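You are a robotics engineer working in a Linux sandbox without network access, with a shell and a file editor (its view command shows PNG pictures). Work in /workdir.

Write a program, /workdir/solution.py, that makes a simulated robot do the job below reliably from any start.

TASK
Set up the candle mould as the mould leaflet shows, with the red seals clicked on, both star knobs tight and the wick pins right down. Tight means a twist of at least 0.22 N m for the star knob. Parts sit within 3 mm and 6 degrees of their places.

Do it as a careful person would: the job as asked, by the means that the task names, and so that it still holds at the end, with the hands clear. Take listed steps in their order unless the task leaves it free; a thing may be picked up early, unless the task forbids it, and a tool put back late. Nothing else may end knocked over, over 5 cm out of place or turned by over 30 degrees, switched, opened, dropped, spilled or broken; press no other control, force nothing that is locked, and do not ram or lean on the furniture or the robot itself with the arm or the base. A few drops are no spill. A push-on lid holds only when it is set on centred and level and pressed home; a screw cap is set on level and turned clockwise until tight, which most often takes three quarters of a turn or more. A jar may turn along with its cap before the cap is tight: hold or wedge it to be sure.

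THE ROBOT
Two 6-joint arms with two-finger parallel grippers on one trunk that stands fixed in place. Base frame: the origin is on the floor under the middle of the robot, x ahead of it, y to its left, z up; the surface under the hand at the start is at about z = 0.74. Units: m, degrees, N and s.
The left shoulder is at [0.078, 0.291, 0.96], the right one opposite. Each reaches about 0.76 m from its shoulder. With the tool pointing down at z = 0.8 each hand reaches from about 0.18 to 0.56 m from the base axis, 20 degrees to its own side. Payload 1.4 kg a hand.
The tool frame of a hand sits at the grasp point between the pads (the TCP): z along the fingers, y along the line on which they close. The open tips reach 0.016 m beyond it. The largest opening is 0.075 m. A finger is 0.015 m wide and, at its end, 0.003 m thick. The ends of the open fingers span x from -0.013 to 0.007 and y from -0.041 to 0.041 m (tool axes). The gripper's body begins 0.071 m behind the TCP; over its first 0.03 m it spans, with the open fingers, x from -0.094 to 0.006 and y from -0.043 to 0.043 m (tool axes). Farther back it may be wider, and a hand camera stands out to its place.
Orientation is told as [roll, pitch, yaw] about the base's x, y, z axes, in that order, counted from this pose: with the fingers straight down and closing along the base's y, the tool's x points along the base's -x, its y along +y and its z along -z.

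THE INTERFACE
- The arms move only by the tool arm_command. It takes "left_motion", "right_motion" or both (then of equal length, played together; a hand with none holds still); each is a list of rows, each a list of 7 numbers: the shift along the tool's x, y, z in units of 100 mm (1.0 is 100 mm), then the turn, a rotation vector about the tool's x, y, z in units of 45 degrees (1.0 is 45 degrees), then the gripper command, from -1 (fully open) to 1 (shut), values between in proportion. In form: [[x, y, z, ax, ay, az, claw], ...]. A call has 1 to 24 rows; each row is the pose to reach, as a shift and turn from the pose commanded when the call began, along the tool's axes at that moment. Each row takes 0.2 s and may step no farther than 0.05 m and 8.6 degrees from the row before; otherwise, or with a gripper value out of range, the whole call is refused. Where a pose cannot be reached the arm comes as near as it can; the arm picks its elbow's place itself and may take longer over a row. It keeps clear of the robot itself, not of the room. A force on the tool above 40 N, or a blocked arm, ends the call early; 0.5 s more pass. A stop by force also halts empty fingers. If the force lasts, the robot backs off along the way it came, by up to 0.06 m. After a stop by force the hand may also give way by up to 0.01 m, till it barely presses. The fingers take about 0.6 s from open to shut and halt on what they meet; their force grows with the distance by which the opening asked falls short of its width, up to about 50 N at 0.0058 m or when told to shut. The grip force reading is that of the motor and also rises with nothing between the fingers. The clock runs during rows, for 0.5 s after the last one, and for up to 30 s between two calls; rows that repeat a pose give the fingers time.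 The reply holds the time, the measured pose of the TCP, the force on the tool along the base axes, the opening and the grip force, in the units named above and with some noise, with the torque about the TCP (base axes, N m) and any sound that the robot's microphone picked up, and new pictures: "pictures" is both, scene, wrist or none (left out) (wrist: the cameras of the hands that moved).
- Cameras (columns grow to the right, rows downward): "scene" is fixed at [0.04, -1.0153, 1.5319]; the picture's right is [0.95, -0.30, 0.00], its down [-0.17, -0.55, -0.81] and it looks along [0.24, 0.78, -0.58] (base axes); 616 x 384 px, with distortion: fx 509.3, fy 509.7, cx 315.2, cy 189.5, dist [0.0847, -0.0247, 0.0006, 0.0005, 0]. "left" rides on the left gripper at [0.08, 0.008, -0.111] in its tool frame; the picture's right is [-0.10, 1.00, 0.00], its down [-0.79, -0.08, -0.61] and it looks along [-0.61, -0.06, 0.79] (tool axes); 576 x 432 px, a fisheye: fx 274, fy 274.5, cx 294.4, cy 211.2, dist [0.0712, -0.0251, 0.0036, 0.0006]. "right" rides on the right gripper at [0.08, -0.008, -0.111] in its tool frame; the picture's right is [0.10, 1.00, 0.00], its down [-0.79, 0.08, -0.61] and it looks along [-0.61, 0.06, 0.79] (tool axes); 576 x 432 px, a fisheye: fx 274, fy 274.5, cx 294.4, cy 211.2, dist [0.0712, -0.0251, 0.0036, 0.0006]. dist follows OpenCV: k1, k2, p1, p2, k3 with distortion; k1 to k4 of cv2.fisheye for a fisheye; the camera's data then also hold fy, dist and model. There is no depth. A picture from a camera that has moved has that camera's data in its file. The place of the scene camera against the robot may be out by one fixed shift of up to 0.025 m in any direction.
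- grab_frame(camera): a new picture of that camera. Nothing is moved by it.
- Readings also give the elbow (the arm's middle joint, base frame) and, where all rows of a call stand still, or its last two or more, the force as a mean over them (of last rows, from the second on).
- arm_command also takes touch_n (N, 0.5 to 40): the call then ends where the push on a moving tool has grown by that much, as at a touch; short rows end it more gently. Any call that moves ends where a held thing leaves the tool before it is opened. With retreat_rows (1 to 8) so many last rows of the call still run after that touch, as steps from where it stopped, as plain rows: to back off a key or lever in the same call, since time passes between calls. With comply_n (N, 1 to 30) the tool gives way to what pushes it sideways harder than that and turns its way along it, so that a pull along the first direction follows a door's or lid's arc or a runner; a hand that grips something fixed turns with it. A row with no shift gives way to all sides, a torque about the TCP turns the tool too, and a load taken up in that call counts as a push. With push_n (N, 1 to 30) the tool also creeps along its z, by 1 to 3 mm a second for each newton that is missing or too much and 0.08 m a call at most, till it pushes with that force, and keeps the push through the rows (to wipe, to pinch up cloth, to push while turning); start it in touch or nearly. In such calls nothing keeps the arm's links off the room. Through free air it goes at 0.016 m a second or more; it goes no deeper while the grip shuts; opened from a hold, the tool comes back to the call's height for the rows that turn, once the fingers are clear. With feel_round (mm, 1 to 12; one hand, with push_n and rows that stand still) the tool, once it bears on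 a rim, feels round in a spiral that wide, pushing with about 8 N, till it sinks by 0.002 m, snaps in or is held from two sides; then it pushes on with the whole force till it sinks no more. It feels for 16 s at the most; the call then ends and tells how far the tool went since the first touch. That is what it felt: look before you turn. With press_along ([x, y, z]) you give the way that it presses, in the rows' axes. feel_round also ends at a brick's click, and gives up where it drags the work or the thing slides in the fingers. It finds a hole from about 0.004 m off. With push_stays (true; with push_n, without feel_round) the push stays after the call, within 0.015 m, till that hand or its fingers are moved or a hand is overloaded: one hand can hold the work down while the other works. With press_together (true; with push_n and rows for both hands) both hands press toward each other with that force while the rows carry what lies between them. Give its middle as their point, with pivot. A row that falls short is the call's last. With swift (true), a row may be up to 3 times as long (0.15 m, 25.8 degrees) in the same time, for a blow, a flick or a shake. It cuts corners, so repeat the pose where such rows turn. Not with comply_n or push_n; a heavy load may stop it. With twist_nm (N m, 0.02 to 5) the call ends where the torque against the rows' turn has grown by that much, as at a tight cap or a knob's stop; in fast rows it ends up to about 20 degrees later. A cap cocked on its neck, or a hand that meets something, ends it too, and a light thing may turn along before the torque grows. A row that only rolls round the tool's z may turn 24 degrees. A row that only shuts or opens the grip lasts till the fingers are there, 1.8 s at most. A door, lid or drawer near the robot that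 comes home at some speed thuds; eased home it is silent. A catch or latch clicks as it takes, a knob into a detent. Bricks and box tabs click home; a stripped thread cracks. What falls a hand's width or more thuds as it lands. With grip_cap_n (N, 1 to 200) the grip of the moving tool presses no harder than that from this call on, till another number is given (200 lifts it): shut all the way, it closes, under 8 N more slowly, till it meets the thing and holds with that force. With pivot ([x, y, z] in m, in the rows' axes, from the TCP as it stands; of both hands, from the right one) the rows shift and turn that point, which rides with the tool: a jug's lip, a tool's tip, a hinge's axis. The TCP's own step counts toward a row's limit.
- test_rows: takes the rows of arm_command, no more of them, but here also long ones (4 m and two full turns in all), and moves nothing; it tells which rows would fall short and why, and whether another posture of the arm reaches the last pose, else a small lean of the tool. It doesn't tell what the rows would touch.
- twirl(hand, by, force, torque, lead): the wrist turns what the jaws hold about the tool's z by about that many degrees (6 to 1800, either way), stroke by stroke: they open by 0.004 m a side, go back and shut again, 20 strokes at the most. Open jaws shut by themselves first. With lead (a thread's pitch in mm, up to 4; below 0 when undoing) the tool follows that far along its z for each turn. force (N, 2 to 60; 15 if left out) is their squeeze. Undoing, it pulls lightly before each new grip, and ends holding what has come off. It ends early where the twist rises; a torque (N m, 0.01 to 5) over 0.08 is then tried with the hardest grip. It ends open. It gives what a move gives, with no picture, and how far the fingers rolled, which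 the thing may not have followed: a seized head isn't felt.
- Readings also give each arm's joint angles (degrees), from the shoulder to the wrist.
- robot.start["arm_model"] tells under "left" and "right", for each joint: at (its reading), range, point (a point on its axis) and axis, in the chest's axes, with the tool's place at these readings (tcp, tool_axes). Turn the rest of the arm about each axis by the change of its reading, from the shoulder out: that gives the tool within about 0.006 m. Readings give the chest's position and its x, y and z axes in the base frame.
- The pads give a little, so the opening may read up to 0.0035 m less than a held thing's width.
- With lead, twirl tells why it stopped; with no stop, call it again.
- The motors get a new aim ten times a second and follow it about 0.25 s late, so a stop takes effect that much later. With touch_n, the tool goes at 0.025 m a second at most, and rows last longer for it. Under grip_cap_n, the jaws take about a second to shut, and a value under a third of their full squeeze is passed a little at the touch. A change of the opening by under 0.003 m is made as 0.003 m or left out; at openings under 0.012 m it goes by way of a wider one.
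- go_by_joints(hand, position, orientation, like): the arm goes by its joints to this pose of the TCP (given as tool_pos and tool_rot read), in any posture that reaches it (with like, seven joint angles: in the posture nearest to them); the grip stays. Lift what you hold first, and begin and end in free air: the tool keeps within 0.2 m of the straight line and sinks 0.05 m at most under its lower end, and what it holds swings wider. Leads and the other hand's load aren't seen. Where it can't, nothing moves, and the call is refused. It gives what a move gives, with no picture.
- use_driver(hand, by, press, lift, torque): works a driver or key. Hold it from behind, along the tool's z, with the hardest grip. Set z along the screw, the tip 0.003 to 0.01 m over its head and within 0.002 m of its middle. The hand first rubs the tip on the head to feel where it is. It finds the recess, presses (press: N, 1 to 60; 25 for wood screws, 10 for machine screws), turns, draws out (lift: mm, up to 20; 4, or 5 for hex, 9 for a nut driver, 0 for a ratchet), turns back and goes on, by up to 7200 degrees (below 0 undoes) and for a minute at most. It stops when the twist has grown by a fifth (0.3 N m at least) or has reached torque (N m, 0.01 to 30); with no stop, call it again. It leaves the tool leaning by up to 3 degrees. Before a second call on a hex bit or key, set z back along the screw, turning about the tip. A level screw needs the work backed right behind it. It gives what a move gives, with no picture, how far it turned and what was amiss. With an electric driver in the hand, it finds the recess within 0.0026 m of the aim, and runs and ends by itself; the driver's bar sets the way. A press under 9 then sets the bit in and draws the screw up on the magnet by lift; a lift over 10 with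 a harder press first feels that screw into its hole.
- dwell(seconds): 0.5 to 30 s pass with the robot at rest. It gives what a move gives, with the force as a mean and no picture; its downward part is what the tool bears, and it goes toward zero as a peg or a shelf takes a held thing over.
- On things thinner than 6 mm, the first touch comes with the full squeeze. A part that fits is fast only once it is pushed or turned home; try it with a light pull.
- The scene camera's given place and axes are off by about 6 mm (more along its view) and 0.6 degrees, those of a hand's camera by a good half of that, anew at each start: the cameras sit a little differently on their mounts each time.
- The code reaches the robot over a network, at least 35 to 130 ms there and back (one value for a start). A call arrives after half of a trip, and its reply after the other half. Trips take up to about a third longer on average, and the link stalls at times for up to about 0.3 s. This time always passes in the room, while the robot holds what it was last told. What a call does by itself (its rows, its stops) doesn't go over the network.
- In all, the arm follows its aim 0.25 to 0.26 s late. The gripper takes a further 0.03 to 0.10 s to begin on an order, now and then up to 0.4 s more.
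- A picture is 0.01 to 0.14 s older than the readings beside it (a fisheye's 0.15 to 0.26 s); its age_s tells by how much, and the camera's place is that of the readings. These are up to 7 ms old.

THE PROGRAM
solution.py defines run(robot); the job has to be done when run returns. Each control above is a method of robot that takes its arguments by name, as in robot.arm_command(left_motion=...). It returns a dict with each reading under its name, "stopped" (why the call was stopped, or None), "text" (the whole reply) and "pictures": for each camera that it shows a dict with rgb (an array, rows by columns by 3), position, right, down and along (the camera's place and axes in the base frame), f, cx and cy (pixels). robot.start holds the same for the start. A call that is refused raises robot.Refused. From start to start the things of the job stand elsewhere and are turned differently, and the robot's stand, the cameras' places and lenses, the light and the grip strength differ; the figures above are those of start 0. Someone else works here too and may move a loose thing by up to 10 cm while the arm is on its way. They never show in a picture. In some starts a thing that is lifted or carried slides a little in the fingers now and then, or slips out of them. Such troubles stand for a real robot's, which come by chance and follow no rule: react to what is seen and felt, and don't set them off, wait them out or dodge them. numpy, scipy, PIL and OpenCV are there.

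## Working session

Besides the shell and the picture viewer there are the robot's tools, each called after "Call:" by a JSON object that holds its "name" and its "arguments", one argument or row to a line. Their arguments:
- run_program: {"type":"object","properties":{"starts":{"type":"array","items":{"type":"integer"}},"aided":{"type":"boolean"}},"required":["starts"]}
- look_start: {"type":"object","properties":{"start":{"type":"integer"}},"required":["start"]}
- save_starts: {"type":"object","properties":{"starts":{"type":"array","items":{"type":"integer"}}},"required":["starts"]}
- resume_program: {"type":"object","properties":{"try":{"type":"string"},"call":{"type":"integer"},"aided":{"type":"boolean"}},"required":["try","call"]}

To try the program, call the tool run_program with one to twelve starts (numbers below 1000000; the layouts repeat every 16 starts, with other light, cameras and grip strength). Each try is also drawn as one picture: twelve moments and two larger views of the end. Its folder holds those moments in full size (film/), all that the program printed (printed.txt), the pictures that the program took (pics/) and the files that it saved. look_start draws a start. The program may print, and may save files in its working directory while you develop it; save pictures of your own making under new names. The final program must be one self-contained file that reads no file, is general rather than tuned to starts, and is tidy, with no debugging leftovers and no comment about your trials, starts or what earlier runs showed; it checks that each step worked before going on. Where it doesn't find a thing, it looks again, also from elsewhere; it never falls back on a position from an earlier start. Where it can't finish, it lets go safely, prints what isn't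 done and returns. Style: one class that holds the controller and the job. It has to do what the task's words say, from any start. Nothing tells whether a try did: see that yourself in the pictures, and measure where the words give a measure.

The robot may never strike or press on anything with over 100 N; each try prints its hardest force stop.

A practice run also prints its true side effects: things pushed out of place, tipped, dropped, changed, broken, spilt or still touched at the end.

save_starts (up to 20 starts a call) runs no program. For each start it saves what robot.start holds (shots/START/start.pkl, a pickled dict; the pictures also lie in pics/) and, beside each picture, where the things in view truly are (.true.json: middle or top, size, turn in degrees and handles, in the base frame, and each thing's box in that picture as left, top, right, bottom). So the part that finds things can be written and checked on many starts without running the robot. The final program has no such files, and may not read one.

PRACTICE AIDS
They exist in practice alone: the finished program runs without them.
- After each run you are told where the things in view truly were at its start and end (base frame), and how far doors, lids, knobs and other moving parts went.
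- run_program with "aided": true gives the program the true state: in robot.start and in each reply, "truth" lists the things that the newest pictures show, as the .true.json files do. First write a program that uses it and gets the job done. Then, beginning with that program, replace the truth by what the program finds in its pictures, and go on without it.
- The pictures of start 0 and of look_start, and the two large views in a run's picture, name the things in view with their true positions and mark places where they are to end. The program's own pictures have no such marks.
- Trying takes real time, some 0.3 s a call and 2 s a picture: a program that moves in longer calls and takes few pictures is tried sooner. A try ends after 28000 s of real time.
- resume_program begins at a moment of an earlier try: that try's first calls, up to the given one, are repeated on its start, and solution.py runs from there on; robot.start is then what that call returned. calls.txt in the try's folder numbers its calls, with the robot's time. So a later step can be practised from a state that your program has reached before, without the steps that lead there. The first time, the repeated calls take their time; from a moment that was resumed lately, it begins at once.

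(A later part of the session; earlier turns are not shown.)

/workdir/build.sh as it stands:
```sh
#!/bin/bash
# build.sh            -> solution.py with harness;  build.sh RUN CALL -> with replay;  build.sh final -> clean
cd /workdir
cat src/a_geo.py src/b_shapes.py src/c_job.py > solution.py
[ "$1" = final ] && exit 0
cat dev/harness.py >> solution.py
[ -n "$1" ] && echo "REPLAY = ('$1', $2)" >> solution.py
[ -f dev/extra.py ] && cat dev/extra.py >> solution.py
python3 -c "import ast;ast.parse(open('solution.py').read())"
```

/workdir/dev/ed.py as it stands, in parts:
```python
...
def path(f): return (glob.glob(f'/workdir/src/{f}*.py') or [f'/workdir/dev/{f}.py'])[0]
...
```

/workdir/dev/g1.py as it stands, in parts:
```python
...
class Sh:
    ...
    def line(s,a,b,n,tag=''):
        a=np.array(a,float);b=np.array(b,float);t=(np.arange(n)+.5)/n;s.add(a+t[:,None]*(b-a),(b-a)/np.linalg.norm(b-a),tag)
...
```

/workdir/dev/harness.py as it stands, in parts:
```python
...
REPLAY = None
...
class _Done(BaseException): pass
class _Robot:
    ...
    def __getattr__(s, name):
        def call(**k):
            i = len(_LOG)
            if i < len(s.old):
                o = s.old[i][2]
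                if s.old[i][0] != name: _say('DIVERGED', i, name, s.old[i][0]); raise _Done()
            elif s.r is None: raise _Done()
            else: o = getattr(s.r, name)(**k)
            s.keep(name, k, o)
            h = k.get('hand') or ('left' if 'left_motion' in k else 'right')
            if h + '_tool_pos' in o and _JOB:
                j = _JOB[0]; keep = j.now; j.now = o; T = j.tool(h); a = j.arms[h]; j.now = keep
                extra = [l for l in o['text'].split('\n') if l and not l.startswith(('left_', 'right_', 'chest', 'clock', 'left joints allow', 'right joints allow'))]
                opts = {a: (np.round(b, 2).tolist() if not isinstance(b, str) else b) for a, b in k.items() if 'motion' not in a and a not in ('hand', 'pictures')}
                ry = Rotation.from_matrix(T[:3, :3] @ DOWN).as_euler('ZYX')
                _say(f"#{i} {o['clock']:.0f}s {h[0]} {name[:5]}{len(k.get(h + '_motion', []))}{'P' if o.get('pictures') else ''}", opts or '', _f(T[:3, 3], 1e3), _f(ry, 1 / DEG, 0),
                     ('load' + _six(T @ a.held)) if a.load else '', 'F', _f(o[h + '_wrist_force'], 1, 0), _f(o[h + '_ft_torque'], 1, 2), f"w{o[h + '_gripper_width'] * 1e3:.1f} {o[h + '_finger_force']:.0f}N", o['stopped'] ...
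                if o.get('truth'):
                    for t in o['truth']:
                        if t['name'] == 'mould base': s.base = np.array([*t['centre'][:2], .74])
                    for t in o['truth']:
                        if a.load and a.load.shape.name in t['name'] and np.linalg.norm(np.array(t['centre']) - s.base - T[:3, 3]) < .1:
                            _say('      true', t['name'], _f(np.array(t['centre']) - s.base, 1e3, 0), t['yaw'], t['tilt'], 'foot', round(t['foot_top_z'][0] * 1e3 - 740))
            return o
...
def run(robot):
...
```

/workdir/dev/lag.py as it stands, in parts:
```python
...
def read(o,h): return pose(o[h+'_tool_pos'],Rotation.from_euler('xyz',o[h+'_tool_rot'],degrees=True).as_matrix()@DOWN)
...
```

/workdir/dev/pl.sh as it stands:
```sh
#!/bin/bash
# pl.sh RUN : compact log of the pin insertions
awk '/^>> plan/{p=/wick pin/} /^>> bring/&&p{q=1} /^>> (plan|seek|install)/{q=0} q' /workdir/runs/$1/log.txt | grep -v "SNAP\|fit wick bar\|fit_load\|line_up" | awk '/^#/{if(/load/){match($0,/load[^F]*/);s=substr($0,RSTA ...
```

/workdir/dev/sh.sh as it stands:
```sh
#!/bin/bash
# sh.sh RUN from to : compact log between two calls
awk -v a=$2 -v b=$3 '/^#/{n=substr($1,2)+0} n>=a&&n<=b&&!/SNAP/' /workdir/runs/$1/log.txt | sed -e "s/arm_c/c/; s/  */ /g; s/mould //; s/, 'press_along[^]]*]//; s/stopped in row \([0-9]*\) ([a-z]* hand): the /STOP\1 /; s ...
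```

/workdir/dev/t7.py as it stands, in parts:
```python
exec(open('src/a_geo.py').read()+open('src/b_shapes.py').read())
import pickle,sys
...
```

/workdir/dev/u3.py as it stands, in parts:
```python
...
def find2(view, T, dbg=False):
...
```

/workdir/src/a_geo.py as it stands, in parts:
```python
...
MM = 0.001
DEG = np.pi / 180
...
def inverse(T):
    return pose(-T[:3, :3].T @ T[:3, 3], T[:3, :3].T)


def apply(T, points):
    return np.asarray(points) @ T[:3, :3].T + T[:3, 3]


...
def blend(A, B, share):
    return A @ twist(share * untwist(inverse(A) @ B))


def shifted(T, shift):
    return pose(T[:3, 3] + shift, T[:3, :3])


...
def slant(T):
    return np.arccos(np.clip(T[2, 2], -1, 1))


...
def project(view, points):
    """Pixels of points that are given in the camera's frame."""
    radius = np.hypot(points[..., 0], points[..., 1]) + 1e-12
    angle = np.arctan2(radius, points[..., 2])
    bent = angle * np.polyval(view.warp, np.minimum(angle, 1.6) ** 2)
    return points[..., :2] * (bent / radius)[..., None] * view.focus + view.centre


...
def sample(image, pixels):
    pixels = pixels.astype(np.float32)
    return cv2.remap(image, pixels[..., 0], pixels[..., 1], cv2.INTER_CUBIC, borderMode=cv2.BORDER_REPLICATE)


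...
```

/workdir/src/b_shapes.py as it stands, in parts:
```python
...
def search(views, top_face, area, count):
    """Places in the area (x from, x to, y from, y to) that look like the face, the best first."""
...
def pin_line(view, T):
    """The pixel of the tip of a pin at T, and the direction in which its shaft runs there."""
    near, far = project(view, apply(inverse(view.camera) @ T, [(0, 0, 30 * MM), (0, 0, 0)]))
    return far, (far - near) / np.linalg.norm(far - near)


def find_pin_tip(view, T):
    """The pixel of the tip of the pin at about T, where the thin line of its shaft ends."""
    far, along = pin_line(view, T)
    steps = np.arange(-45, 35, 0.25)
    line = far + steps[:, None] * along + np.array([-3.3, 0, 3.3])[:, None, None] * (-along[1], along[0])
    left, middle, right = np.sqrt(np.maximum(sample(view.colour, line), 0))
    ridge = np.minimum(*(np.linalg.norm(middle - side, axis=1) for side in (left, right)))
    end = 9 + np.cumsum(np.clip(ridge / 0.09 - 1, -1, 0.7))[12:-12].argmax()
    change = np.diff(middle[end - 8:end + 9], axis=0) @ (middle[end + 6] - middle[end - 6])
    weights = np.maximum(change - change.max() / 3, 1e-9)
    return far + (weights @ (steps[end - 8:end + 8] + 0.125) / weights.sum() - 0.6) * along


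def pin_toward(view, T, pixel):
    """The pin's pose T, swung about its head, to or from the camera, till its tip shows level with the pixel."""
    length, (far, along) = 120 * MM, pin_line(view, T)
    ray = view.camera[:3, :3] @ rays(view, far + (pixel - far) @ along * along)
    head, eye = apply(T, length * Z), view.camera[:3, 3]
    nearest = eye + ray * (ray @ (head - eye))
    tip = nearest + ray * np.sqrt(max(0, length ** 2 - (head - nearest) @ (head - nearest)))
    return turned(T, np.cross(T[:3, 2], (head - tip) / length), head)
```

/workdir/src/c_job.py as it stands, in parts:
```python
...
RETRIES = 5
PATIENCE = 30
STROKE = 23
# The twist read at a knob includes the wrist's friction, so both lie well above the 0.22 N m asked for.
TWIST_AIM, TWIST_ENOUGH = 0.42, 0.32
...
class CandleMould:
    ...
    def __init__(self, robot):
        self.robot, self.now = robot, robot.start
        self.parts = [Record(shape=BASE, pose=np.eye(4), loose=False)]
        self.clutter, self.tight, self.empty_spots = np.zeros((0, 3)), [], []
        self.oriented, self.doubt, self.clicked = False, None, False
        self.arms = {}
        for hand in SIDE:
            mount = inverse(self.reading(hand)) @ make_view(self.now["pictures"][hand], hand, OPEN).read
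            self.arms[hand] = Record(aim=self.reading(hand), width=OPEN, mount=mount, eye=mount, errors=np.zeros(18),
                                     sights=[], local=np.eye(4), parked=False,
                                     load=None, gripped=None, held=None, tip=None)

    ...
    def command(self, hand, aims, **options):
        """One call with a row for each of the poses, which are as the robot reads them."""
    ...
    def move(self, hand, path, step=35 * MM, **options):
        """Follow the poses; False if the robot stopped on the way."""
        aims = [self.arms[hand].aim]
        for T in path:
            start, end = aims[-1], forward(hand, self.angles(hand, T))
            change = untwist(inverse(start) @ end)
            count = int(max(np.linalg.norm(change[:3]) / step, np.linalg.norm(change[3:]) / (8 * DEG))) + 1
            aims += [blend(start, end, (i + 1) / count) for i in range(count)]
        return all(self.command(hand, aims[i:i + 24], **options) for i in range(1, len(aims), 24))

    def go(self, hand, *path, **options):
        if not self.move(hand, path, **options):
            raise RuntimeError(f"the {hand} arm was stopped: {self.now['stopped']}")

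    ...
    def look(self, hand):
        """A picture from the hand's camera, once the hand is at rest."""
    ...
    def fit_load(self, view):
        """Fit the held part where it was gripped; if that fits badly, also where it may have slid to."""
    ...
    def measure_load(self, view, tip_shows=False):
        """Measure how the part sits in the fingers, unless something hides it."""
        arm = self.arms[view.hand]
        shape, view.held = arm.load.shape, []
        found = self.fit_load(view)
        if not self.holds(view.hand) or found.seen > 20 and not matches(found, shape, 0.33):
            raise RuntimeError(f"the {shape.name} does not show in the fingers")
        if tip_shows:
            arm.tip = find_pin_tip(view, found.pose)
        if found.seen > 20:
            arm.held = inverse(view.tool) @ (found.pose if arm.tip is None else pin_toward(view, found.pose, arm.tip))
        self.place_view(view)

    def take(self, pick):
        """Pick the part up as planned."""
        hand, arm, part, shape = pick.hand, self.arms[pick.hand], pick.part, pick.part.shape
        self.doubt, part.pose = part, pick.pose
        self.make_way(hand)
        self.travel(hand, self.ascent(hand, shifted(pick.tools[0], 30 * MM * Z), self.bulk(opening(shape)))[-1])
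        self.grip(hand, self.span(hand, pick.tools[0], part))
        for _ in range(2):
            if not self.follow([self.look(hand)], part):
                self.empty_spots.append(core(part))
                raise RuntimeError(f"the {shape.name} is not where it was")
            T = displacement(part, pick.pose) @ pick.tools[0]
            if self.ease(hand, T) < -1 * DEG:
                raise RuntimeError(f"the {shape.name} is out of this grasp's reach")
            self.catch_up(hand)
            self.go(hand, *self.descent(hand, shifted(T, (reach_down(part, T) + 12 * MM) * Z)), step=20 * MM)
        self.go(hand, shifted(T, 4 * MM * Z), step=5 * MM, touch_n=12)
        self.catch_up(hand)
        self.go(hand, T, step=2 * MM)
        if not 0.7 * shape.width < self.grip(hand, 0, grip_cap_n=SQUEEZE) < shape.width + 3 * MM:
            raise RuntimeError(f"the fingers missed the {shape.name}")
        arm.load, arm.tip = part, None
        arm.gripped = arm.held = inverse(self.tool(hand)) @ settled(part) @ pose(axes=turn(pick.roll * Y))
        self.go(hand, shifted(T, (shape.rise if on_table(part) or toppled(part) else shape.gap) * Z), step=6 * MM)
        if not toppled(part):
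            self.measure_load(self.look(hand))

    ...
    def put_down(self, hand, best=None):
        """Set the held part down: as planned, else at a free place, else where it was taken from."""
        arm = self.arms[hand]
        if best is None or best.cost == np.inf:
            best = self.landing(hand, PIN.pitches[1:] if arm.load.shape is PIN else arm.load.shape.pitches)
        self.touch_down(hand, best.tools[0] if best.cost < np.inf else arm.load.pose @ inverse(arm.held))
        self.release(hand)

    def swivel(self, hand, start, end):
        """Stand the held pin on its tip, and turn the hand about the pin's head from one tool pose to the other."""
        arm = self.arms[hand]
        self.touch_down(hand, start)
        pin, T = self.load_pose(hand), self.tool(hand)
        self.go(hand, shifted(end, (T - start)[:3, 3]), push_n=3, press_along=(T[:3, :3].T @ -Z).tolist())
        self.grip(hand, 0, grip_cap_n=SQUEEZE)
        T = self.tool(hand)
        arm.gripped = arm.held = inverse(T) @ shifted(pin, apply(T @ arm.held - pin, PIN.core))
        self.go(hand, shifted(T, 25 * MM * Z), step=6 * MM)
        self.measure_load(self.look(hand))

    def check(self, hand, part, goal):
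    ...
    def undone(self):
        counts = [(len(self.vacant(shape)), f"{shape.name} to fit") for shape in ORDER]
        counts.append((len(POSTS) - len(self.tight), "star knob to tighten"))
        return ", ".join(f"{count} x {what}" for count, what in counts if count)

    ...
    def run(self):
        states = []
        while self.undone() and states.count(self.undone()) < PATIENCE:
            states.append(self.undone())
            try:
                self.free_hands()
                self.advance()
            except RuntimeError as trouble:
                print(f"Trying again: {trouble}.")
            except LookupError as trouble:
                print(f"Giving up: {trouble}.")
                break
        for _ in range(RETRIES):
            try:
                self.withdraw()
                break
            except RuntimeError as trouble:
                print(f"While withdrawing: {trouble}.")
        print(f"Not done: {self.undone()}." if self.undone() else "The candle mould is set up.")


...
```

```bash
cd /workdir && cat > dev/u4.py <<'E'
import glob,re,sys
for f in sorted(glob.glob(sys.argv[1])):
    L=open(f).read().split('\n');k=0
    for i,l in enumerate(L):
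        if l.startswith('>> swivel'):
            k+=1
            if k>4: break
            pl=next(x for x in L[i::-1] if 'plan landing' in x); out=[]
            for j in range(i+1,min(i+60,len(L))):
                x=L[j]
                if x.startswith(('>> fit_part','!! swivel')): out.append(x[:60] if '!!' in x else '');break
                if x.startswith('#'):
                    t=re.search(r'true wick pin \[.*\] \S+ (\S+) foot (\S+)',L[j+1]); w=re.search(r' w(\S+) (\d+)N',x)
                    tag='T' if 'touch_n' in x else 'P' if 'push_n' in x else 'G' if 'grip_cap' in x else 'm'
                    out.append(f"{tag}{'!' if 'stopped' in x else ''}{t[1]+'/'+t[2] if t else '-'}")
            print(f.split('/')[-2][-2:],re.findall(r'\]\[\S+ (\S+) ',pl),' '.join(out))
E
python3 dev/u4.py 'runs/031*/log.txt'
```

```text
61 ['-52', '-15'] m0/113 m0/23 G0/20 T0/0 T0/0 P37/7 G37/8 m38/31 m38/31 
61 ['-52', '-15'] m17/153 m1/22 G1/22 T1/0 T1/0 P35/5 G36/5 m36/27 m36/27 
61 ['-52', '-15'] m0/113 m0/23 G0/22 T1/0 T1/0 P37/8 G37/8 m38/30 m38/31 
61 ['-52', '-15'] m17/154 m0/24 G0/23 T0/0 T0/0 P35/7 G35/7 m35/32 m35/32 
63 ['-52', '-15'] m1/141 m1/21 G1/21 T1/0 T1/0 P37/9 G37/9 m37/32 m37/32 
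63 ['-52', '-15'] m1/154 m1/21 G0/20 T1/0 T1/0 P37/11 G37/11 m38/33 m38/33 
63 ['-52', '-15'] m1/142 m0/21 G1/21 T0/0 T1/0 P37/9 G37/9 m37/31 m37/31 
63 ['-52', '-15'] m1/142 m1/22 G1/21 T2/0 T2/0 P38/14 G38/14 m38/37 m38/37 
64 ['-52', '-15'] m0/114 m!- !! swivel the right arm was stopped: stopped in row 3 (right
64 ['-52', '-15'] m0/54 m0/24 G0/23 T1/0 T1/0 P36/8 G37/9 m37/29 m37/30 
64 ['-52', '-15'] m!- !! swivel the left arm was stopped: stopped in row 5 (left h
64 ['-52', '-15'] m34/151 m0/21 G0/21 T1/0 T1/0 P!- !! swivel the right arm was stopped: stopped in row 5 (right
65 ['-52', '-15'] m1/84 m1/23 G1/21 T1/0 T1/0 P36/6 G36/6 m36/29 m36/29 
65 ['-52', '-15'] m33/152 m0/25 G1/24 T1/0 T1/0 P!- !! swivel the right arm was stopped: stopped in row 5 (right
65 ['48', '-15'] m1/81 m0/22 G0/21 T!1/0 T1/0 P4/0 G4/0 m5/19 m5/19 
65 ['44', '-15'] m0/21 G0/20 T1/0 T1/0 P8/-1 G7/-1 m10/18 m10/18 
66 ['-56', '-15'] m1/81 m1/21 G1/20 T0/0 T0/0 P40/8 G40/9 m40/31 m40/31 
67 ['-52', '-15'] m1/112 m0/20 G0/20 T1/0 T0/0 P37/9 G37/10 m37/33 m37/33 
67 ['-52', '-15'] m1/140 m1/20 G0/20 T!2/0 T!2/0 P39/11 G39/11 m39/33 m39/33 
67 ['-52', '-15'] m1/139 m1/23 G1/21 T1/0 T1/0 P36/9 G36/8 m36/31 m36/31 
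67 ['-52', '-15'] m1/112 m0/20 G0/19 T1/0 T1/0 P38/13 G38/14 m38/36 m38/36 
72 ['-52', '-15'] m1/112 m1/23 G1/23 T1/0 T1/0 P37/9 G37/9 m38/30 m38/30 
72 ['-52', '-15'] m1/156 m0/22 G0/22 T0/0 T0/0 P35/7 G35/7 m35/30 m35/30 
72 ['-52', '-15'] m1/142 m0/20 G0/19 T0/0 T0/0 P36/6 G36/6 m37/28 m37/29 m37/29 
72 ['-52', '-15'] m1/155 m0/24 G0/23 T0/0 T0/0 P37/10 G37/10 m37/32 m37/32 
```

```bash
cd /workdir && tail -400 runs/031_start66/log.txt | grep -n "refused" | head -1; n=$(grep "^#" runs/031_start66/log.txt | tail -1 | cut -d' ' -f1 | tr -d '#'); dev/sh.sh 031_start66 $((n-14)) $n 230 | grep -v "fit wick bar\|fit_load\|fit pouring\|true wick bar" | head -60; grep "^!! [fbtpd]\|^>> seek\|^>> turn_over\|^   plan\|left the" runs/031_start66/log.txt | cut -c1-170 | sed -n 9,32p
```

```text
89:!! put_down a move was refused: row 1 steps farther than a row can; nothing moved
#580 1252s r c21 [-95.6 6.4 132.3] [55 31 -38] load[-62.4 -85.4 42.5][-50.6 14.3 60.6] F [-1 -3 0] [0.11 -0.09 -0.01] w13.1 15N right hand out of reach, approached as far as the arm can: row 15 (row 15: joint 4 at its end (1 is at
 true wick pin [-104 -53 123] -14.0 92 foot 113
#581 1253s r c2 {'grip_cap_n': 12} [-95.6 6.3 132.3] [55 31 -38] load[-62.6 -85.4 42.4][-50.5 14.4 60.5] F [-0 -2 1] [0.07 -0.03 -0.02] w13.1 15N 
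 true wick pin [-103 -53 123] -14.0 92 foot 113
#582 1255s r c24 {'touch_n': 4} [-96.7 3.0 124.7] [56 33 -38] load[-65.6 -90.9 36.3][-51.1 16.2 61.1] F [-2 -2 0] [0.07 -0.05 -0.02] w13.1 15N right hand out of reach, approached as far as the arm can: row 4 (row 4: joint 4 at its
 true wick pin [-105 -56 117] -14.0 94 foot 105
!! put_down a move was refused: row 1 steps farther than a row can; nothing moved
>> put_down right
>> landing right
 plan landing cost inf
#583 1259s r c21 [-96.1 8.7 129.5] [55 31 -38] load[-62.8 -82.8 39.4][-50.4 14.2 60.5] F [0 -2 0] [0.06 -0.06 0.04] w13.1 15N right hand out of reach, approached as far as the arm can: row 15 (row 15: joint 4 at its end (1 is at t
 true wick pin [-104 -50 120] -14.0 92 foot 110
#584 1260s r c2 {'grip_cap_n': 12} [-96.0 8.7 129.5] [55 31 -38] load[-62.5 -82.8 39.5][-50.5 14.1 60.5] F [1 -1 0] [0.06 -0.08 -0.02] w13.1 15N 
 true wick pin [-104 -50 120] -14.0 92 foot 110
#585 1261s r c24 {'touch_n': 4} [-97.5 4.0 120.2] [56 34 -37] load[-67.1 -90.3 32.1][-51.1 16.8 61.5] F [1 0 0] [0.06 -0.04 -0.01] w13.1 16N right hand out of reach, approached as far as the arm can: row 4 (row 4: joint 4 at its e
 true wick pin [-105 -55 113] -13.0 95 foot 100
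!! put_down a move was refused: row 1 steps farther than a row can; nothing moved
>> put_down right
>> landing right
 plan landing cost inf
#586 1266s r c21 [-94.0 9.1 131.7] [55 31 -38] load[-60.4 -81.8 41.2][-50.3 13.8 60.4] F [-1 -3 0] [0.04 -0.02 0.01] w13.1 16N right hand out of reach, approached as far as the arm can: row 15 (row 15: joint 4 at its end (1 is at 
 true wick pin [-102 -50 122] -14.0 92 foot 112
#587 1266s r c2 {'grip_cap_n': 12} [-94.0 9.1 131.6] [55 31 -38] load[-60.4 -81.8 41.1][-50.3 13.8 60.4] F [-1 -3 -1] [0.05 -0.05 0.01] w13.1 15N 
 true wick pin [-102 -50 122] -14.0 92 foot 112
#588 1268s r c24 {'touch_n': 4} [-95.3 3.6 120.2] [56 34 -38] load[-64.8 -90.8 32.2][-51.2 16.7 61.3] F [-0 -1 -1] [0.03 -0.07 -0.01] w13.1 15N right hand out of reach, approached as far as the arm can: row 5 (row 5: joint 4 at it
 true wick pin [-103 -55 113] -14.0 95 foot 101
!! put_down a move was refused: row 1 steps farther than a row can; nothing moved
>> put_down right
>> landing right
 plan landing cost inf
#589 1272s r c21 [-97.0 8.2 130.7] [56 31 -38] load[-63.9 -83.2 40.4][-50.3 14.3 60.7] F [-1 -1 0] [0.02 -0.08 -0.03] w13.1 16N right hand out of reach, approached as far as the arm can: row 15 (row 15: joint 4 at its end (1 is at
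 true wick pin [-105 -51 121] -14.0 92 foot 111
#590 1273s r c2 {'grip_cap_n': 12} [-97.0 8.2 130.7] [56 31 -38] load[-63.9 -83.2 40.4][-50.3 14.3 60.7] F [-1 -1 0] [0.08 -0.10 -0.05] w13.1 16N 
 true wick pin [-104 -51 121] -14.0 92 foot 111
#591 1274s r c24 {'touch_n': 4} [-96.7 6.2 124.9] [56 33 -38] load[-65.1 -86.9 35.8][-50.8 15.7 61.0] F [-2 -1 0] [0.04 -0.02 0.01] w13.1 15N right hand out of reach, approached as far as the arm can: row 3 (row 3: joint 4 at its 
 true wick pin [-105 -53 117] -14.0 94 foot 105
!! put_down a move was refused: row 1 steps farther than a row can; nothing moved
>> put_down right
>> landing right
 plan landing cost inf
#592 1279s r c21 [-95.7 6.3 131.9] [55 31 -38] load[-62.7 -85.3 41.8][-50.4 14.3 60.3] F [-1 -2 -0] [0.04 -0.05 0.02] w13.1 16N right hand out of reach, approached as far as the arm can: row 15 (row 15: joint 4 at its end (1 is at
 true wick pin [-104 -52 122] -14.0 92 foot 112
#593 1280s r c2 {'grip_cap_n': 12} [-95.9 6.4 131.4] [55 31 -38] load[-63.1 -85.3 41.4][-50.4 14.4 60.3] F [-0 -2 -0] [0.03 -0.05 -0.01] w13.1 16N 
 true wick pin [-104 -52 122] -14.0 92 foot 112
#594 1281s r c24 {'touch_n': 4} [-96.7 3.3 120.8] [56 34 -37] load[-66.5 -91.1 32.7][-51.1 16.9 61.4] F [-1 -2 0] [0.05 -0.03 -0.01] w13.1 15N right hand out of reach, approached as far as the arm can: row 5 (row 5: joint 4 at its
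 true wick pin [-105 -56 113] -14.0 95 foot 101
!! put_down a move was refused: row 1 steps farther than a row can; nothing moved
cpu 102.544121325
>> seek star knob
   plan found False [0 -93 120] slant 0 az 0
   plan found True [87 -114 17] slant 0 az 165
>> seek star knob
   plan found False [0 -93 120] slant 0 az 0
   plan found True [86 -115 18] slant 0 az 10
   plan cost 8 right tilt 0 from [86 -115] to [0 93]
   plan cost 55 right tilt 12 from [-176 -205] to [0 0]
   plan cost 16 right tilt 15 from [92 -194] to [0 -30]
   plan cost 16 right tilt 15 from [76 -237] to [0 30]
!! bring the wick pin has turned in the fingers
!! fit_part the wick pin has turned in the fingers
   plan landing cost 345 right 87 [-100 2 21][90 19 0] [-100 4 21][90 31 -0]
>> seek wick pin
   plan found False [0 -30 140] slant 0 az 0
   plan found True [-96 -1 10] slant 84 az 89
>> turn_over wick pin
   plan pick_fallen cost 102 right 0 [-96 1 21][89 31 0]
   plan landing cost 5 right 0 [-57 139 123][60 -56 0] [-55 144 131][60 -15 0]
!! bring the wick pin sits too far askew in the fingers
!! fit_part the wick pin sits too far askew in the fingers
!! turn_over the wick pin sits too far askew in the fingers
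   plan landing cost inf
!! put_down a move was refused: row 1 steps farther than a row can; nothing moved
```

```bash
cd /workdir && cat > dev/u5.py <<'E'
import sys;sys.path.insert(0,'/workdir/dev')
from at import *
import pickle,re
from scipy.ndimage import uniform_filter1d
def find3(view, T, offs=(-1.2,0,1.2), thr=0.09):
    far, along = pin_line(view, T)
    across = np.array([-along[1], along[0]])
    bar = project(view, apply(inverse(view.camera), T[:3, 3] + MM * Y)) - far
    side = 3.5 * (across + np.clip(bar @ along / (bar @ across), -1.5, 1.5) * along)
    steps = np.arange(-60, 90, 0.25)
    lines = far + steps[:, None] * along + np.array(offs)[:, None, None] * across
    left, middle, right = (np.sqrt(np.maximum(sample(view.colour, lines + k * side), 0)) for k in (-1, 0, 1))
    ridge = np.linalg.norm(middle - np.clip(middle, np.minimum(left, right), np.maximum(left, right)), axis=2).max(0)
    end = 9 + np.cumsum(np.clip(ridge / thr - 1, -1, 1))[12:-12].argmax()
    middle = middle[len(offs)//2]
    change = np.diff(middle[end - 8:end + 9], axis=0) @ (middle[end + 6] - middle[end - 6])
    weights = np.maximum(change - change.max() / 3, 1e-9)
    return far + (weights @ (steps[end - 8:end + 8] + 0.125) / weights.sum() - 0.6) * along
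from u3 import find2
D=pickle.load(open('/workdir/dev/u2.pkl','rb'));out=[]
for d in D:
    m=re.search(r'\] \S+ (\S+) foot',d.tr);v=d.v;far,along=pin_line(v,d.T)
    r=[find2(v,d.T),find3(v,d.T,(0,)),find3(v,d.T)]
    out.append(f"{d.run[-2:]} {d.n} true{m[1] if m else '?':>3} "+' '.join(f"{(p-far)@along:5.1f}/{slant(pin_toward(v,d.T,p))/DEG:2.0f}" for p in r))
for a,b,c in zip(out[:29],out[29:58],out[58:]+['']*3): print(a,'|',b,'|',c)
E
python3 dev/u5.py
```

```text
52 383 true  2   2.7/ 2   2.7/ 2   2.7/ 2 | 63 610 true 40  20.5/12  36.6/19  66.5/32 | 68 418 true  3   5.8/ 3   5.8/ 3   5.8/ 3
52 385 true  1   2.9/ 0   2.9/ 0   2.9/ 0 | 63 645 true 12  20.7/11  21.0/11  21.0/11 | 68 420 true  0   5.1/ 0   5.1/ 0   5.1/ 0
52 399 true  1   4.0/ 1   4.0/ 1   4.0/ 1 | 63 647 true  1  20.3/ 0  20.5/ 0  20.5/ 0 | 68 456 true  1   0.1/ 1   0.1/ 1   0.1/ 1
52 407 true  1   5.0/ 1   5.0/ 1   5.0/ 1 | 64 422 true  2   1.0/ 2   1.0/ 2   1.0/ 2 | 68 458 true  1   0.4/ 1   0.4/ 1   0.4/ 1
52 421 true  1   6.4/ 2   6.4/ 2   6.4/ 2 | 64 450 true  4   4.9/ 4   4.9/ 4   4.9/ 4 | 68 468 true  0   1.2/ 0   1.2/ 0   1.2/ 0
52 433 true  2   9.5/ 2   9.5/ 2   9.5/ 2 | 64 518 true 11  17.5/ 9  17.5/ 9  17.5/ 9 | 69 407 true  3   6.2/ 4   6.2/ 4   6.2/ 4
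52 441 true  2  11.6/ 2  11.6/ 2  11.6/ 2 | 64 520 true  2  18.1/ 0  18.1/ 0  18.1/ 0 | 69 409 true  1   3.5/ 1   3.5/ 1   3.5/ 1
52 478 true  0  -1.2/ 0  -1.2/ 0  -1.2/ 0 | 64 558 true  3  20.5/ 2  20.7/ 2  20.7/ 2 | 69 423 true  0   3.9/ 0   3.9/ 0   3.9/ 0
61 410 true  2   1.3/ 2   1.3/ 2   1.3/ 2 | 64 560 true  2  20.8/ 1  21.0/ 1  21.0/ 1 | 69 459 true  2   1.5/ 2   1.5/ 2   1.5/ 2
61 438 true  2   3.0/ 2   3.0/ 2   3.0/ 2 | 64 562 true  0  20.8/ 2  21.3/ 1  21.3/ 1 | 69 461 true  0  -0.1/ 1  -0.1/ 1  -0.1/ 1
61 440 true  1   2.7/ 1   2.7/ 1   2.7/ 1 | 64 601 true  3  19.0/ 1  22.6/ 1  22.6/ 1 | 70 447 true  1   0.8/ 1   0.8/ 1   0.8/ 1
61 450 true  0   3.0/ 0   3.0/ 0   3.0/ 0 | 64 603 true  0  19.7/ 3  23.5/ 1  23.5/ 1 | 70 448 true  1   1.0/ 1   1.0/ 1   1.0/ 1
61 488 true 12  19.2/10  19.2/10  19.2/10 | 64 644 true  2  18.6/ 3  24.4/ 0  24.4/ 0 | 70 479 true  2   1.4/ 2   1.4/ 2   1.4/ 2
61 490 true  1  18.2/ 0  18.2/ 0  18.2/ 0 | 65 480 true  2   1.9/ 2   1.9/ 2   1.9/ 2 | 70 481 true  1   1.6/ 0   1.6/ 0   1.6/ 0
61 525 true  4  20.4/ 2  20.5/ 2  20.5/ 2 | 65 507 true  1   0.4/ 1   0.4/ 1   0.4/ 1 | 71 426 true  1   0.4/ 1   0.4/ 1   0.4/ 1
61 527 true  2  19.9/ 1  19.9/ 1  19.9/ 1 | 66 424 true  2   1.6/ 2   1.6/ 2   1.6/ 2 | 71 428 true  0   1.0/ 0   1.0/ 0   1.0/ 0
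61 529 true  2  20.3/ 0  20.3/ 0  20.3/ 0 | 66 426 true  0   0.8/ 0   0.8/ 0   0.8/ 0 | 71 477 true  2   1.6/ 1   1.6/ 1   1.6/ 1
61 566 true  3  19.7/ 1  22.8/ 1  22.8/ 1 | 66 465 true  1  -0.0/ 1  -0.0/ 1  -0.0/ 1 | 71 479 true  0   1.4/ 0   1.4/ 0  85.8/39
62 457 true  2   4.0/ 2   4.0/ 2   4.0/ 2 | 66 466 true  1  -0.3/ 1  -0.3/ 1  -0.3/ 1 | 72 426 true  3   4.0/ 3   4.0/ 3  37.8/19
62 459 true  1   3.7/ 0   3.7/ 0   3.7/ 0 | 67 497 true  3   4.6/ 3   4.6/ 3   4.6/ 3 | 72 454 true  1   0.9/ 1   0.9/ 1   0.9/ 1
62 497 true  1   0.9/ 1   0.9/ 1   0.9/ 1 | 67 526 true  1   1.5/ 1   1.5/ 1   1.5/ 1 | 72 498 true 38  -4.8/ 1  -1.6/ 0  61.4/30
62 499 true  0   1.4/ 0   1.4/ 0   1.4/ 0 | 67 561 true 36  19.8/10  73.2/35  73.5/35 | 72 533 true 36  17.7/10  52.0/26  66.2/33
63 429 true  2   4.0/ 2   4.0/ 2   4.0/ 2 | 67 601 true 15  19.9/10  28.2/14  28.2/14 | 72 570 true 10  17.2/ 9  17.2/ 9  17.2/ 9
63 457 true  1   2.3/ 1   2.3/ 1   2.3/ 1 | 67 636 true 36  19.3/11  69.2/34  69.2/34 | 72 572 true  1  16.8/ 0  16.8/ 0  16.8/ 0
63 459 true  0   1.7/ 0   1.7/ 0   1.7/ 0 | 67 670 true 13  20.7/10  25.7/13  25.7/13 | 72 614 true  3  19.3/ 2  19.3/ 2  19.3/ 2
63 504 true 38 -12.0/ 6 -57.5/26  52.6/24 | 67 704 true 14  20.9/11  27.5/14  27.5/14 | 72 616 true  2  19.6/ 1  19.6/ 1  19.6/ 1
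63 540 true 36   7.9/ 3  77.5/34  77.8/34 | 67 740 true 36  20.8/11  70.6/34  70.6/34 | 72 618 true  2  19.7/ 0  19.7/ 0  19.7/ 0
63 541 true 36   6.8/ 2  67.6/29  78.2/33 | 67 781 true 43  19.9/10  73.0/34  73.0/34 | 72 653 true  3  21.1/ 2  21.4/ 2  21.4/ 2
63 576 true 19  19.3/11  34.3/18  34.3/18 | 67 816 true 36  18.7/11  54.8/27  76.3/36 | 
```

```bash
cd /workdir && python3 - <<'E'
s=open('dev/u5.py').read()
s=s.replace("thr=0.09):","thr=0.09, gap=30):")
s=s.replace("    end = 9 + np.cumsum(np.clip(ridge / thr - 1, -1, 1))[12:-12].argmax()\n","""    line = np.cumsum(np.clip(ridge / thr - 1, -1, 1))[12:-12]
    unbroken = np.maximum.accumulate(np.maximum.accumulate(line) - line) < gap
    end = 9 + line[unbroken].argmax()
""")
s=s.replace("r=[find2(v,d.T),find3(v,d.T,(0,)),find3(v,d.T)]","r=[find3(v,d.T,gap=20),find3(v,d.T,gap=32),find3(v,d.T,(-2,-1,0,1,2),gap=24)]")
s=s.replace("    out.append(","    if not m or max(abs(slant(pin_toward(v,d.T,p))/DEG-int(m[1])) for p in r)>2.5 or max(np.linalg.norm(p-r[0]) for p in r)>.3: out.append(")
s=s[:s.index("for a,b,c in")]+"print('\\n'.join(out))\n"
open('dev/u5.py','w').write(s)
E
python3 dev/u5.py
```

```text
63 504 true 38  52.6/24  52.6/24  68.4/31
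63 541 true 36  78.2/33  78.2/33  78.2/33
63 610 true 40  66.5/32  66.5/32  66.7/32
67 781 true 43 -51.8/23 -51.8/23 -51.7/23
72 498 true 38  61.4/30  61.4/30  73.7/35
72 533 true 36  66.2/33  66.2/33  66.2/33
```

```bash
cd /workdir && cp src/a_geo.py dev/a_geo_v7.py && cp src/b_shapes.py dev/b_shapes_v7.py && cp src/c_job.py dev/c_job_v7.py && cat dev/ed.py && python3 - <<'E'
def sub(f,a,b):
    s=open(f).read(); assert s.count(a)==1,(s.count(a),a); open(f,'w').write(s.replace(a,b))
B='src/b_shapes.py';C='src/c_job.py'
s=open(B).read();i=s.index('def find_pin_tip');j=s.index('def pin_toward')
s=s[:i]+'''def find_pin_tip(view, T):
    """The pixel of the tip of the pin at about T, where the thin line of its shaft breaks off.

    The shaft is compared with what lies beside it in the bar's direction, so that the bar's edges drop out.
    """
    far, along = pin_line(view, T)
    across, bar = np.array([-along[1], along[0]]), project(view, apply(inverse(view.camera), T[:3, 3] + MM * Y)) - far
    beside = 3.5 * (across + np.clip(bar @ along / (bar @ across), -1.5, 1.5) * along)
    steps = np.arange(-60, 90, 0.25)
    lines = far + steps[:, None] * along + np.arange(-2, 3)[:, None, None] * across
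    left, middle, right = (np.sqrt(np.maximum(sample(view.colour, lines + side * beside), 0)) for side in (-1, 0, 1))
    ridge = np.linalg.norm(middle - np.clip(middle, np.minimum(left, right), np.maximum(left, right)), axis=2).max(0)
    length = np.cumsum(np.clip(ridge / 0.09 - 1, -1, 1))[12:-12]
    unbroken = np.maximum.accumulate(np.maximum.accumulate(length) - length) < 24
    end = 9 + length[unbroken].argmax()
    change = np.diff(middle[2, end - 8:end + 9], axis=0) @ (middle[2, end + 6] - middle[2, end - 6])
    weights = np.maximum(change - change.max() / 3, 1e-9)
    return far + (weights @ (steps[end - 8:end + 8] + 0.125) / weights.sum() - 0.6) * along


'''+s[j:]
open(B,'w').write(s)
sub(C,'''            arm.tip = find_pin_tip(view, found.pose)
''','''            arm.tip = find_pin_tip(view, found.pose)
            arm.gripped = arm.held = inverse(view.tool) @ pin_toward(view, view.tool @ arm.gripped, arm.tip)
            found = self.fit_load(view)
''')
sub(C,'''        """Follow the poses; False if the robot stopped on the way."""
        aims = [self.arms[hand].aim]
''','''        """Follow the poses; False if the robot stopped or fell short on the way."""
        arm = self.arms[hand]
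        aims = [arm.aim]
''')
sub(C,'''        return all(self.command(hand, aims[i:i + 24], **options) for i in range(1, len(aims), 24))
''','''        return all(arm.aim is aims[i - 1] and self.command(hand, aims[i:i + 24], **options) for i in range(1, len(aims), 24))
''')
sub(C,'''raise RuntimeError(f"the {hand} arm was stopped: {self.now['stopped']}")''','''raise RuntimeError(f"the {hand} arm did not arrive: {self.now['stopped'] or 'it fell short'}")''')
sub(C,'''        self.go(hand, shifted(end, (T - start)[:3, 3]), push_n=3, press_along=(T[:3, :3].T @ -Z).tolist())
''','''        path = [blend(T, shifted(end, (T - start)[:3, 3]), max(0, share)) for share in np.linspace(-0.25, 1, 23)]
        self.go(hand, *path, push_n=5, press_along=(T[:3, :3].T @ -Z).tolist())
''')
sub(C,'''        self.go(hand, shifted(T, 25 * MM * Z), step=6 * MM)
        self.measure_load(self.look(hand))
''','''        self.go(hand, shifted(T, 25 * MM * Z), step=6 * MM)
        self.measure_load(self.look(hand), tip_shows=True)
''')
E
grep -n "SNAP" runs/031_start67/log.txt | awk '{print $3}' | tr '\n' ' ' | cut -c1-900; grep -n -A1 "^>> turn_over" runs/031_start6[4567]/log.txt | grep SNAP | awk '{print $1,$NF}' | head -40 | tr '\n' ' '
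```

```text
# tiny edit helpers:  from ed import *;  sub('c_job', old, new);  cut('c_job', first_marker, next_marker, new)
import glob
def path(f): return (glob.glob(f'/workdir/src/{f}*.py') or [f'/workdir/dev/{f}.py'])[0]
def sub(f,old,new):
    s=open(path(f)).read();assert s.count(old)==1,(s.count(old),old);open(path(f),'w').write(s.replace(old,new))
def cut(f,a,b,new):
    s=open(path(f)).read();assert s.count(a)==1,(s.count(a),a);i=s.index(a);j=s.index(b,i+1) if b else len(s);open(path(f),'w').write(s[:i]+new+s[j:])
39 47 57 64 77 77 77 78 79 80 81 83 90 103 103 103 104 106 107 108 111 112 113 114 116 118 120 123 132 143 143 143 145 147 148 150 152 157 171 171 171 172 173 174 175 177 179 181 187 199 204 212 223 223 223 224 225 226 227 232 246 246 246 248 249 250 251 256 268 268 268 269 270 271 273 275 278 279 280 281 283 285 287 289 292 293 294 295 297 299 301 303 306 307 308 310 312 314 316 321 391 459 470 470 470 471 472 473 474 476 478 484 495 495 495 496 497 504 512 524 524 524 525 526 533 540 550 559 559 559 560 561 568 578 590 599 599 599 600 601 607 615 625 634 634 634 635 636 642 649 659 668 668 668 669 670 676 683 693 702 702 702 703 704 710 718 729 738 738 738 739 740 747 757 770 779 779 779 780 781 788 795 805 814 814 814 815 816 822 829 841 850 850 850 851 852 858 866 876 885 885 885 886 887 894 904 917 926 926 926 927 928 930 931 932 935 937 940 942 944 946 948 949 950 952 954 956 958 9
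runs/031_start64/log.txt-1331- 465 runs/031_start64/log.txt-1469- 495 runs/031_start64/log.txt-2928- 890 runs/031_start64/log.txt-3009- 911 runs/031_start64/log.txt-3157- 947 runs/031_start64/log.txt-3281- 980 runs/031_start64/log.txt-3405- 1015 runs/031_start64/log.txt-4345- 1243 runs/031_start64/log.txt-4497- 1277 runs/031_start64/log.txt-4624- 1312 runs/031_start64/log.txt-4750- 1348 runs/031_start64/log.txt-4909- 1384 runs/031_start65/log.txt-1768- 520 runs/031_start65/log.txt-1934- 558 runs/031_start65/log.txt-2024- 583 runs/031_start65/log.txt-2149- 619 runs/031_start65/log.txt-2274- 656 runs/031_start65/log.txt-2354- 676 runs/031_start65/log.txt-2475- 710 runs/031_start65/log.txt-2618- 746 runs/031_start65/log.txt-2741- 782 runs/031_start65/log.txt-2879- 813 runs/031_start65/log.txt-3003- 848 runs/031_start65/log.txt-3072- 863 runs/031_start66/log.txt-1606- 481 runs/031_start67/log.txt-1691- 540 runs/031_start67/log.txt-1827- 578 runs/031_start67/log.txt-1981- 615 runs/031_start67/log.txt-2112- 649 runs/031_start67/log.txt-2264- 683 runs/031_start67/log.txt-2397- 718 runs/031_start67/log.txt-2534- 757 runs/031_start67/log.txt-2690- 795 runs/031_start67/log.txt-2822- 829 runs/031_start67/log.txt-2956- 866 runs/031_start67/log.txt-3112- 904 runs/031_start67/log.txt-4948- 1506 runs/031_start67/log.txt-5119- 1540 
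```

```bash
cd /workdir && python3 - <<'E'
import sys;sys.path.insert(0,'dev')
from ed import *
sub('c_job','''best.tools[0] if best.cost < np.inf else arm.load.pose @ inverse(arm.held))''','''best.tools[0] if best.cost < np.inf else arm.pickup)''')
sub('c_job','''        arm.load, arm.tip = part, None
''','''        arm.load, arm.pickup, arm.tip = part, T, None
''')
sub('c_job','''load=None, gripped=None, held=None, tip=None)''','''load=None, pickup=None, gripped=None, held=None, tip=None)''')
sub('c_job','''PATIENCE = 30
''','''PATIENCE = 30
TIME_LIMIT = 3600
''')
sub('c_job','''states.count(self.undone()) < PATIENCE:''','''states.count(self.undone()) < PATIENCE and self.now["clock"] < TIME_LIMIT:''')
sub('harness','''            elif s.r is None: raise _Done()''','''            elif s.r is None or i > (REPLAY[1] + 330 if REPLAY else 1000): print('HARNESS LIMIT'); raise _Done()''')
E
./build.sh 031_start64 495
```

```text
(no output)
```

Call:
{"name": "resume_program", "arguments": {
  "try": "031_start64",
  "call": 495,
  "aided": true
}}

```text
start 64: the program ran to its end; ended at 1523 s after 330 calls; force stops 0; side effects: cm pin is still touched; picture: runs/032_start64/film.png
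truly, at the start (base frame, m): mould tube middle [0.54, -0.013, 0.78], turned -60.0 degrees; wick pin middle [0.506, -0.248, 0.811], turned -63.0 degrees; mould tube middle [0.541, -0.106, 0.78], turned -84.0 degrees; wick pin middle [0.525, -0.29, 0.811], turned -63.0 degrees; pouring plate middle [0.27, 0.066, 0.747], turned -79.0 degrees; wick bar middle [0.319, -0.181, 0.746], turned -111.0 degrees; mould seal middle [0.475, 0.108, 0.75], turned 161.0 degrees; star knob middle [0.431, -0.255, 0.75], turned -90.0 degrees; mould seal middle [0.377, 0.076, 0.75], turned 3.0 degrees; star knob middle [0.407, -0.376, 0.75], turned -54.0 degrees; scrap tray middle [0.42, -0.51, 0.752], turned -90.0 degrees; mould base middle [0.435, -0.075, 0.806], turned -90.0 degrees; pin block middle [0.515, -0.269, 0.762], turned -63.0 degrees; reed cap middle [0.46, -0.755, 0.863], turned -90.0 degrees; rusty reed middle [0.46, -0.755, 0.815], turned -90.0 degrees; loom beater middle [0.46, -0.755, 0.813], turned -90.0 degrees
truly, at the end (base frame, m): mould tube middle [0.434, -0.044, 0.794], turned -142.0 degrees; wick pin middle [0.433, -0.042, 0.829], turned -60.0 degrees; mould tube middle [0.434, -0.103, 0.794], turned 173.0 degrees; wick pin middle [0.411, 0.121, 0.745], turned -31.0 degrees; pouring plate middle [0.435, -0.073, 0.842], turned -90.0 degrees; wick bar middle [0.434, -0.073, 0.866], turned -89.0 degrees; star knob middle [0.434, 0.02, 0.85], turned -117.0 degrees; mould seal middle [0.435, -0.103, 0.764], turned -29.0 degrees; star knob middle [0.435, -0.166, 0.85], turned -62.0 degrees; mould base middle [0.435, -0.073, 0.806], turned -90.0 degrees; pin block middle [0.516, -0.269, 0.762], turned -62.0 degrees; mould leaflet middle [0.711, -0.075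, 0.873], turned -84.0 degrees; brass link middle [0.513, 0.463, 0.76], turned -90.0 degrees; brass link middle [0.513, 0.507, 0.76], turned -90.0 degrees
HARNESS LIMIT
```

```bash
cd /workdir; python3 dev/u4.py 'runs/032*/log.txt'; grep "^!! [fbtpd]\|^>> seek\|^>> turn_over\|^   plan\|left the" runs/032_start64/log.txt | cut -c1-170; dev/pl.sh 032_start64 | cut -c1-120 | head -90
```

```text
64 ['-52', '-15'] m0/54 m0/24 G0/24 T1/0 T1/0 P16/-3 G16/-3 m23/9 m23/9 
>> turn_over wick pin
   plan pick_fallen cost 94 right 0 [-147 2 21][90 35 0]
   plan landing cost 6 right 0 [-106 139 123][60 -52 -0] [-104 143 130][60 -15 0]
```

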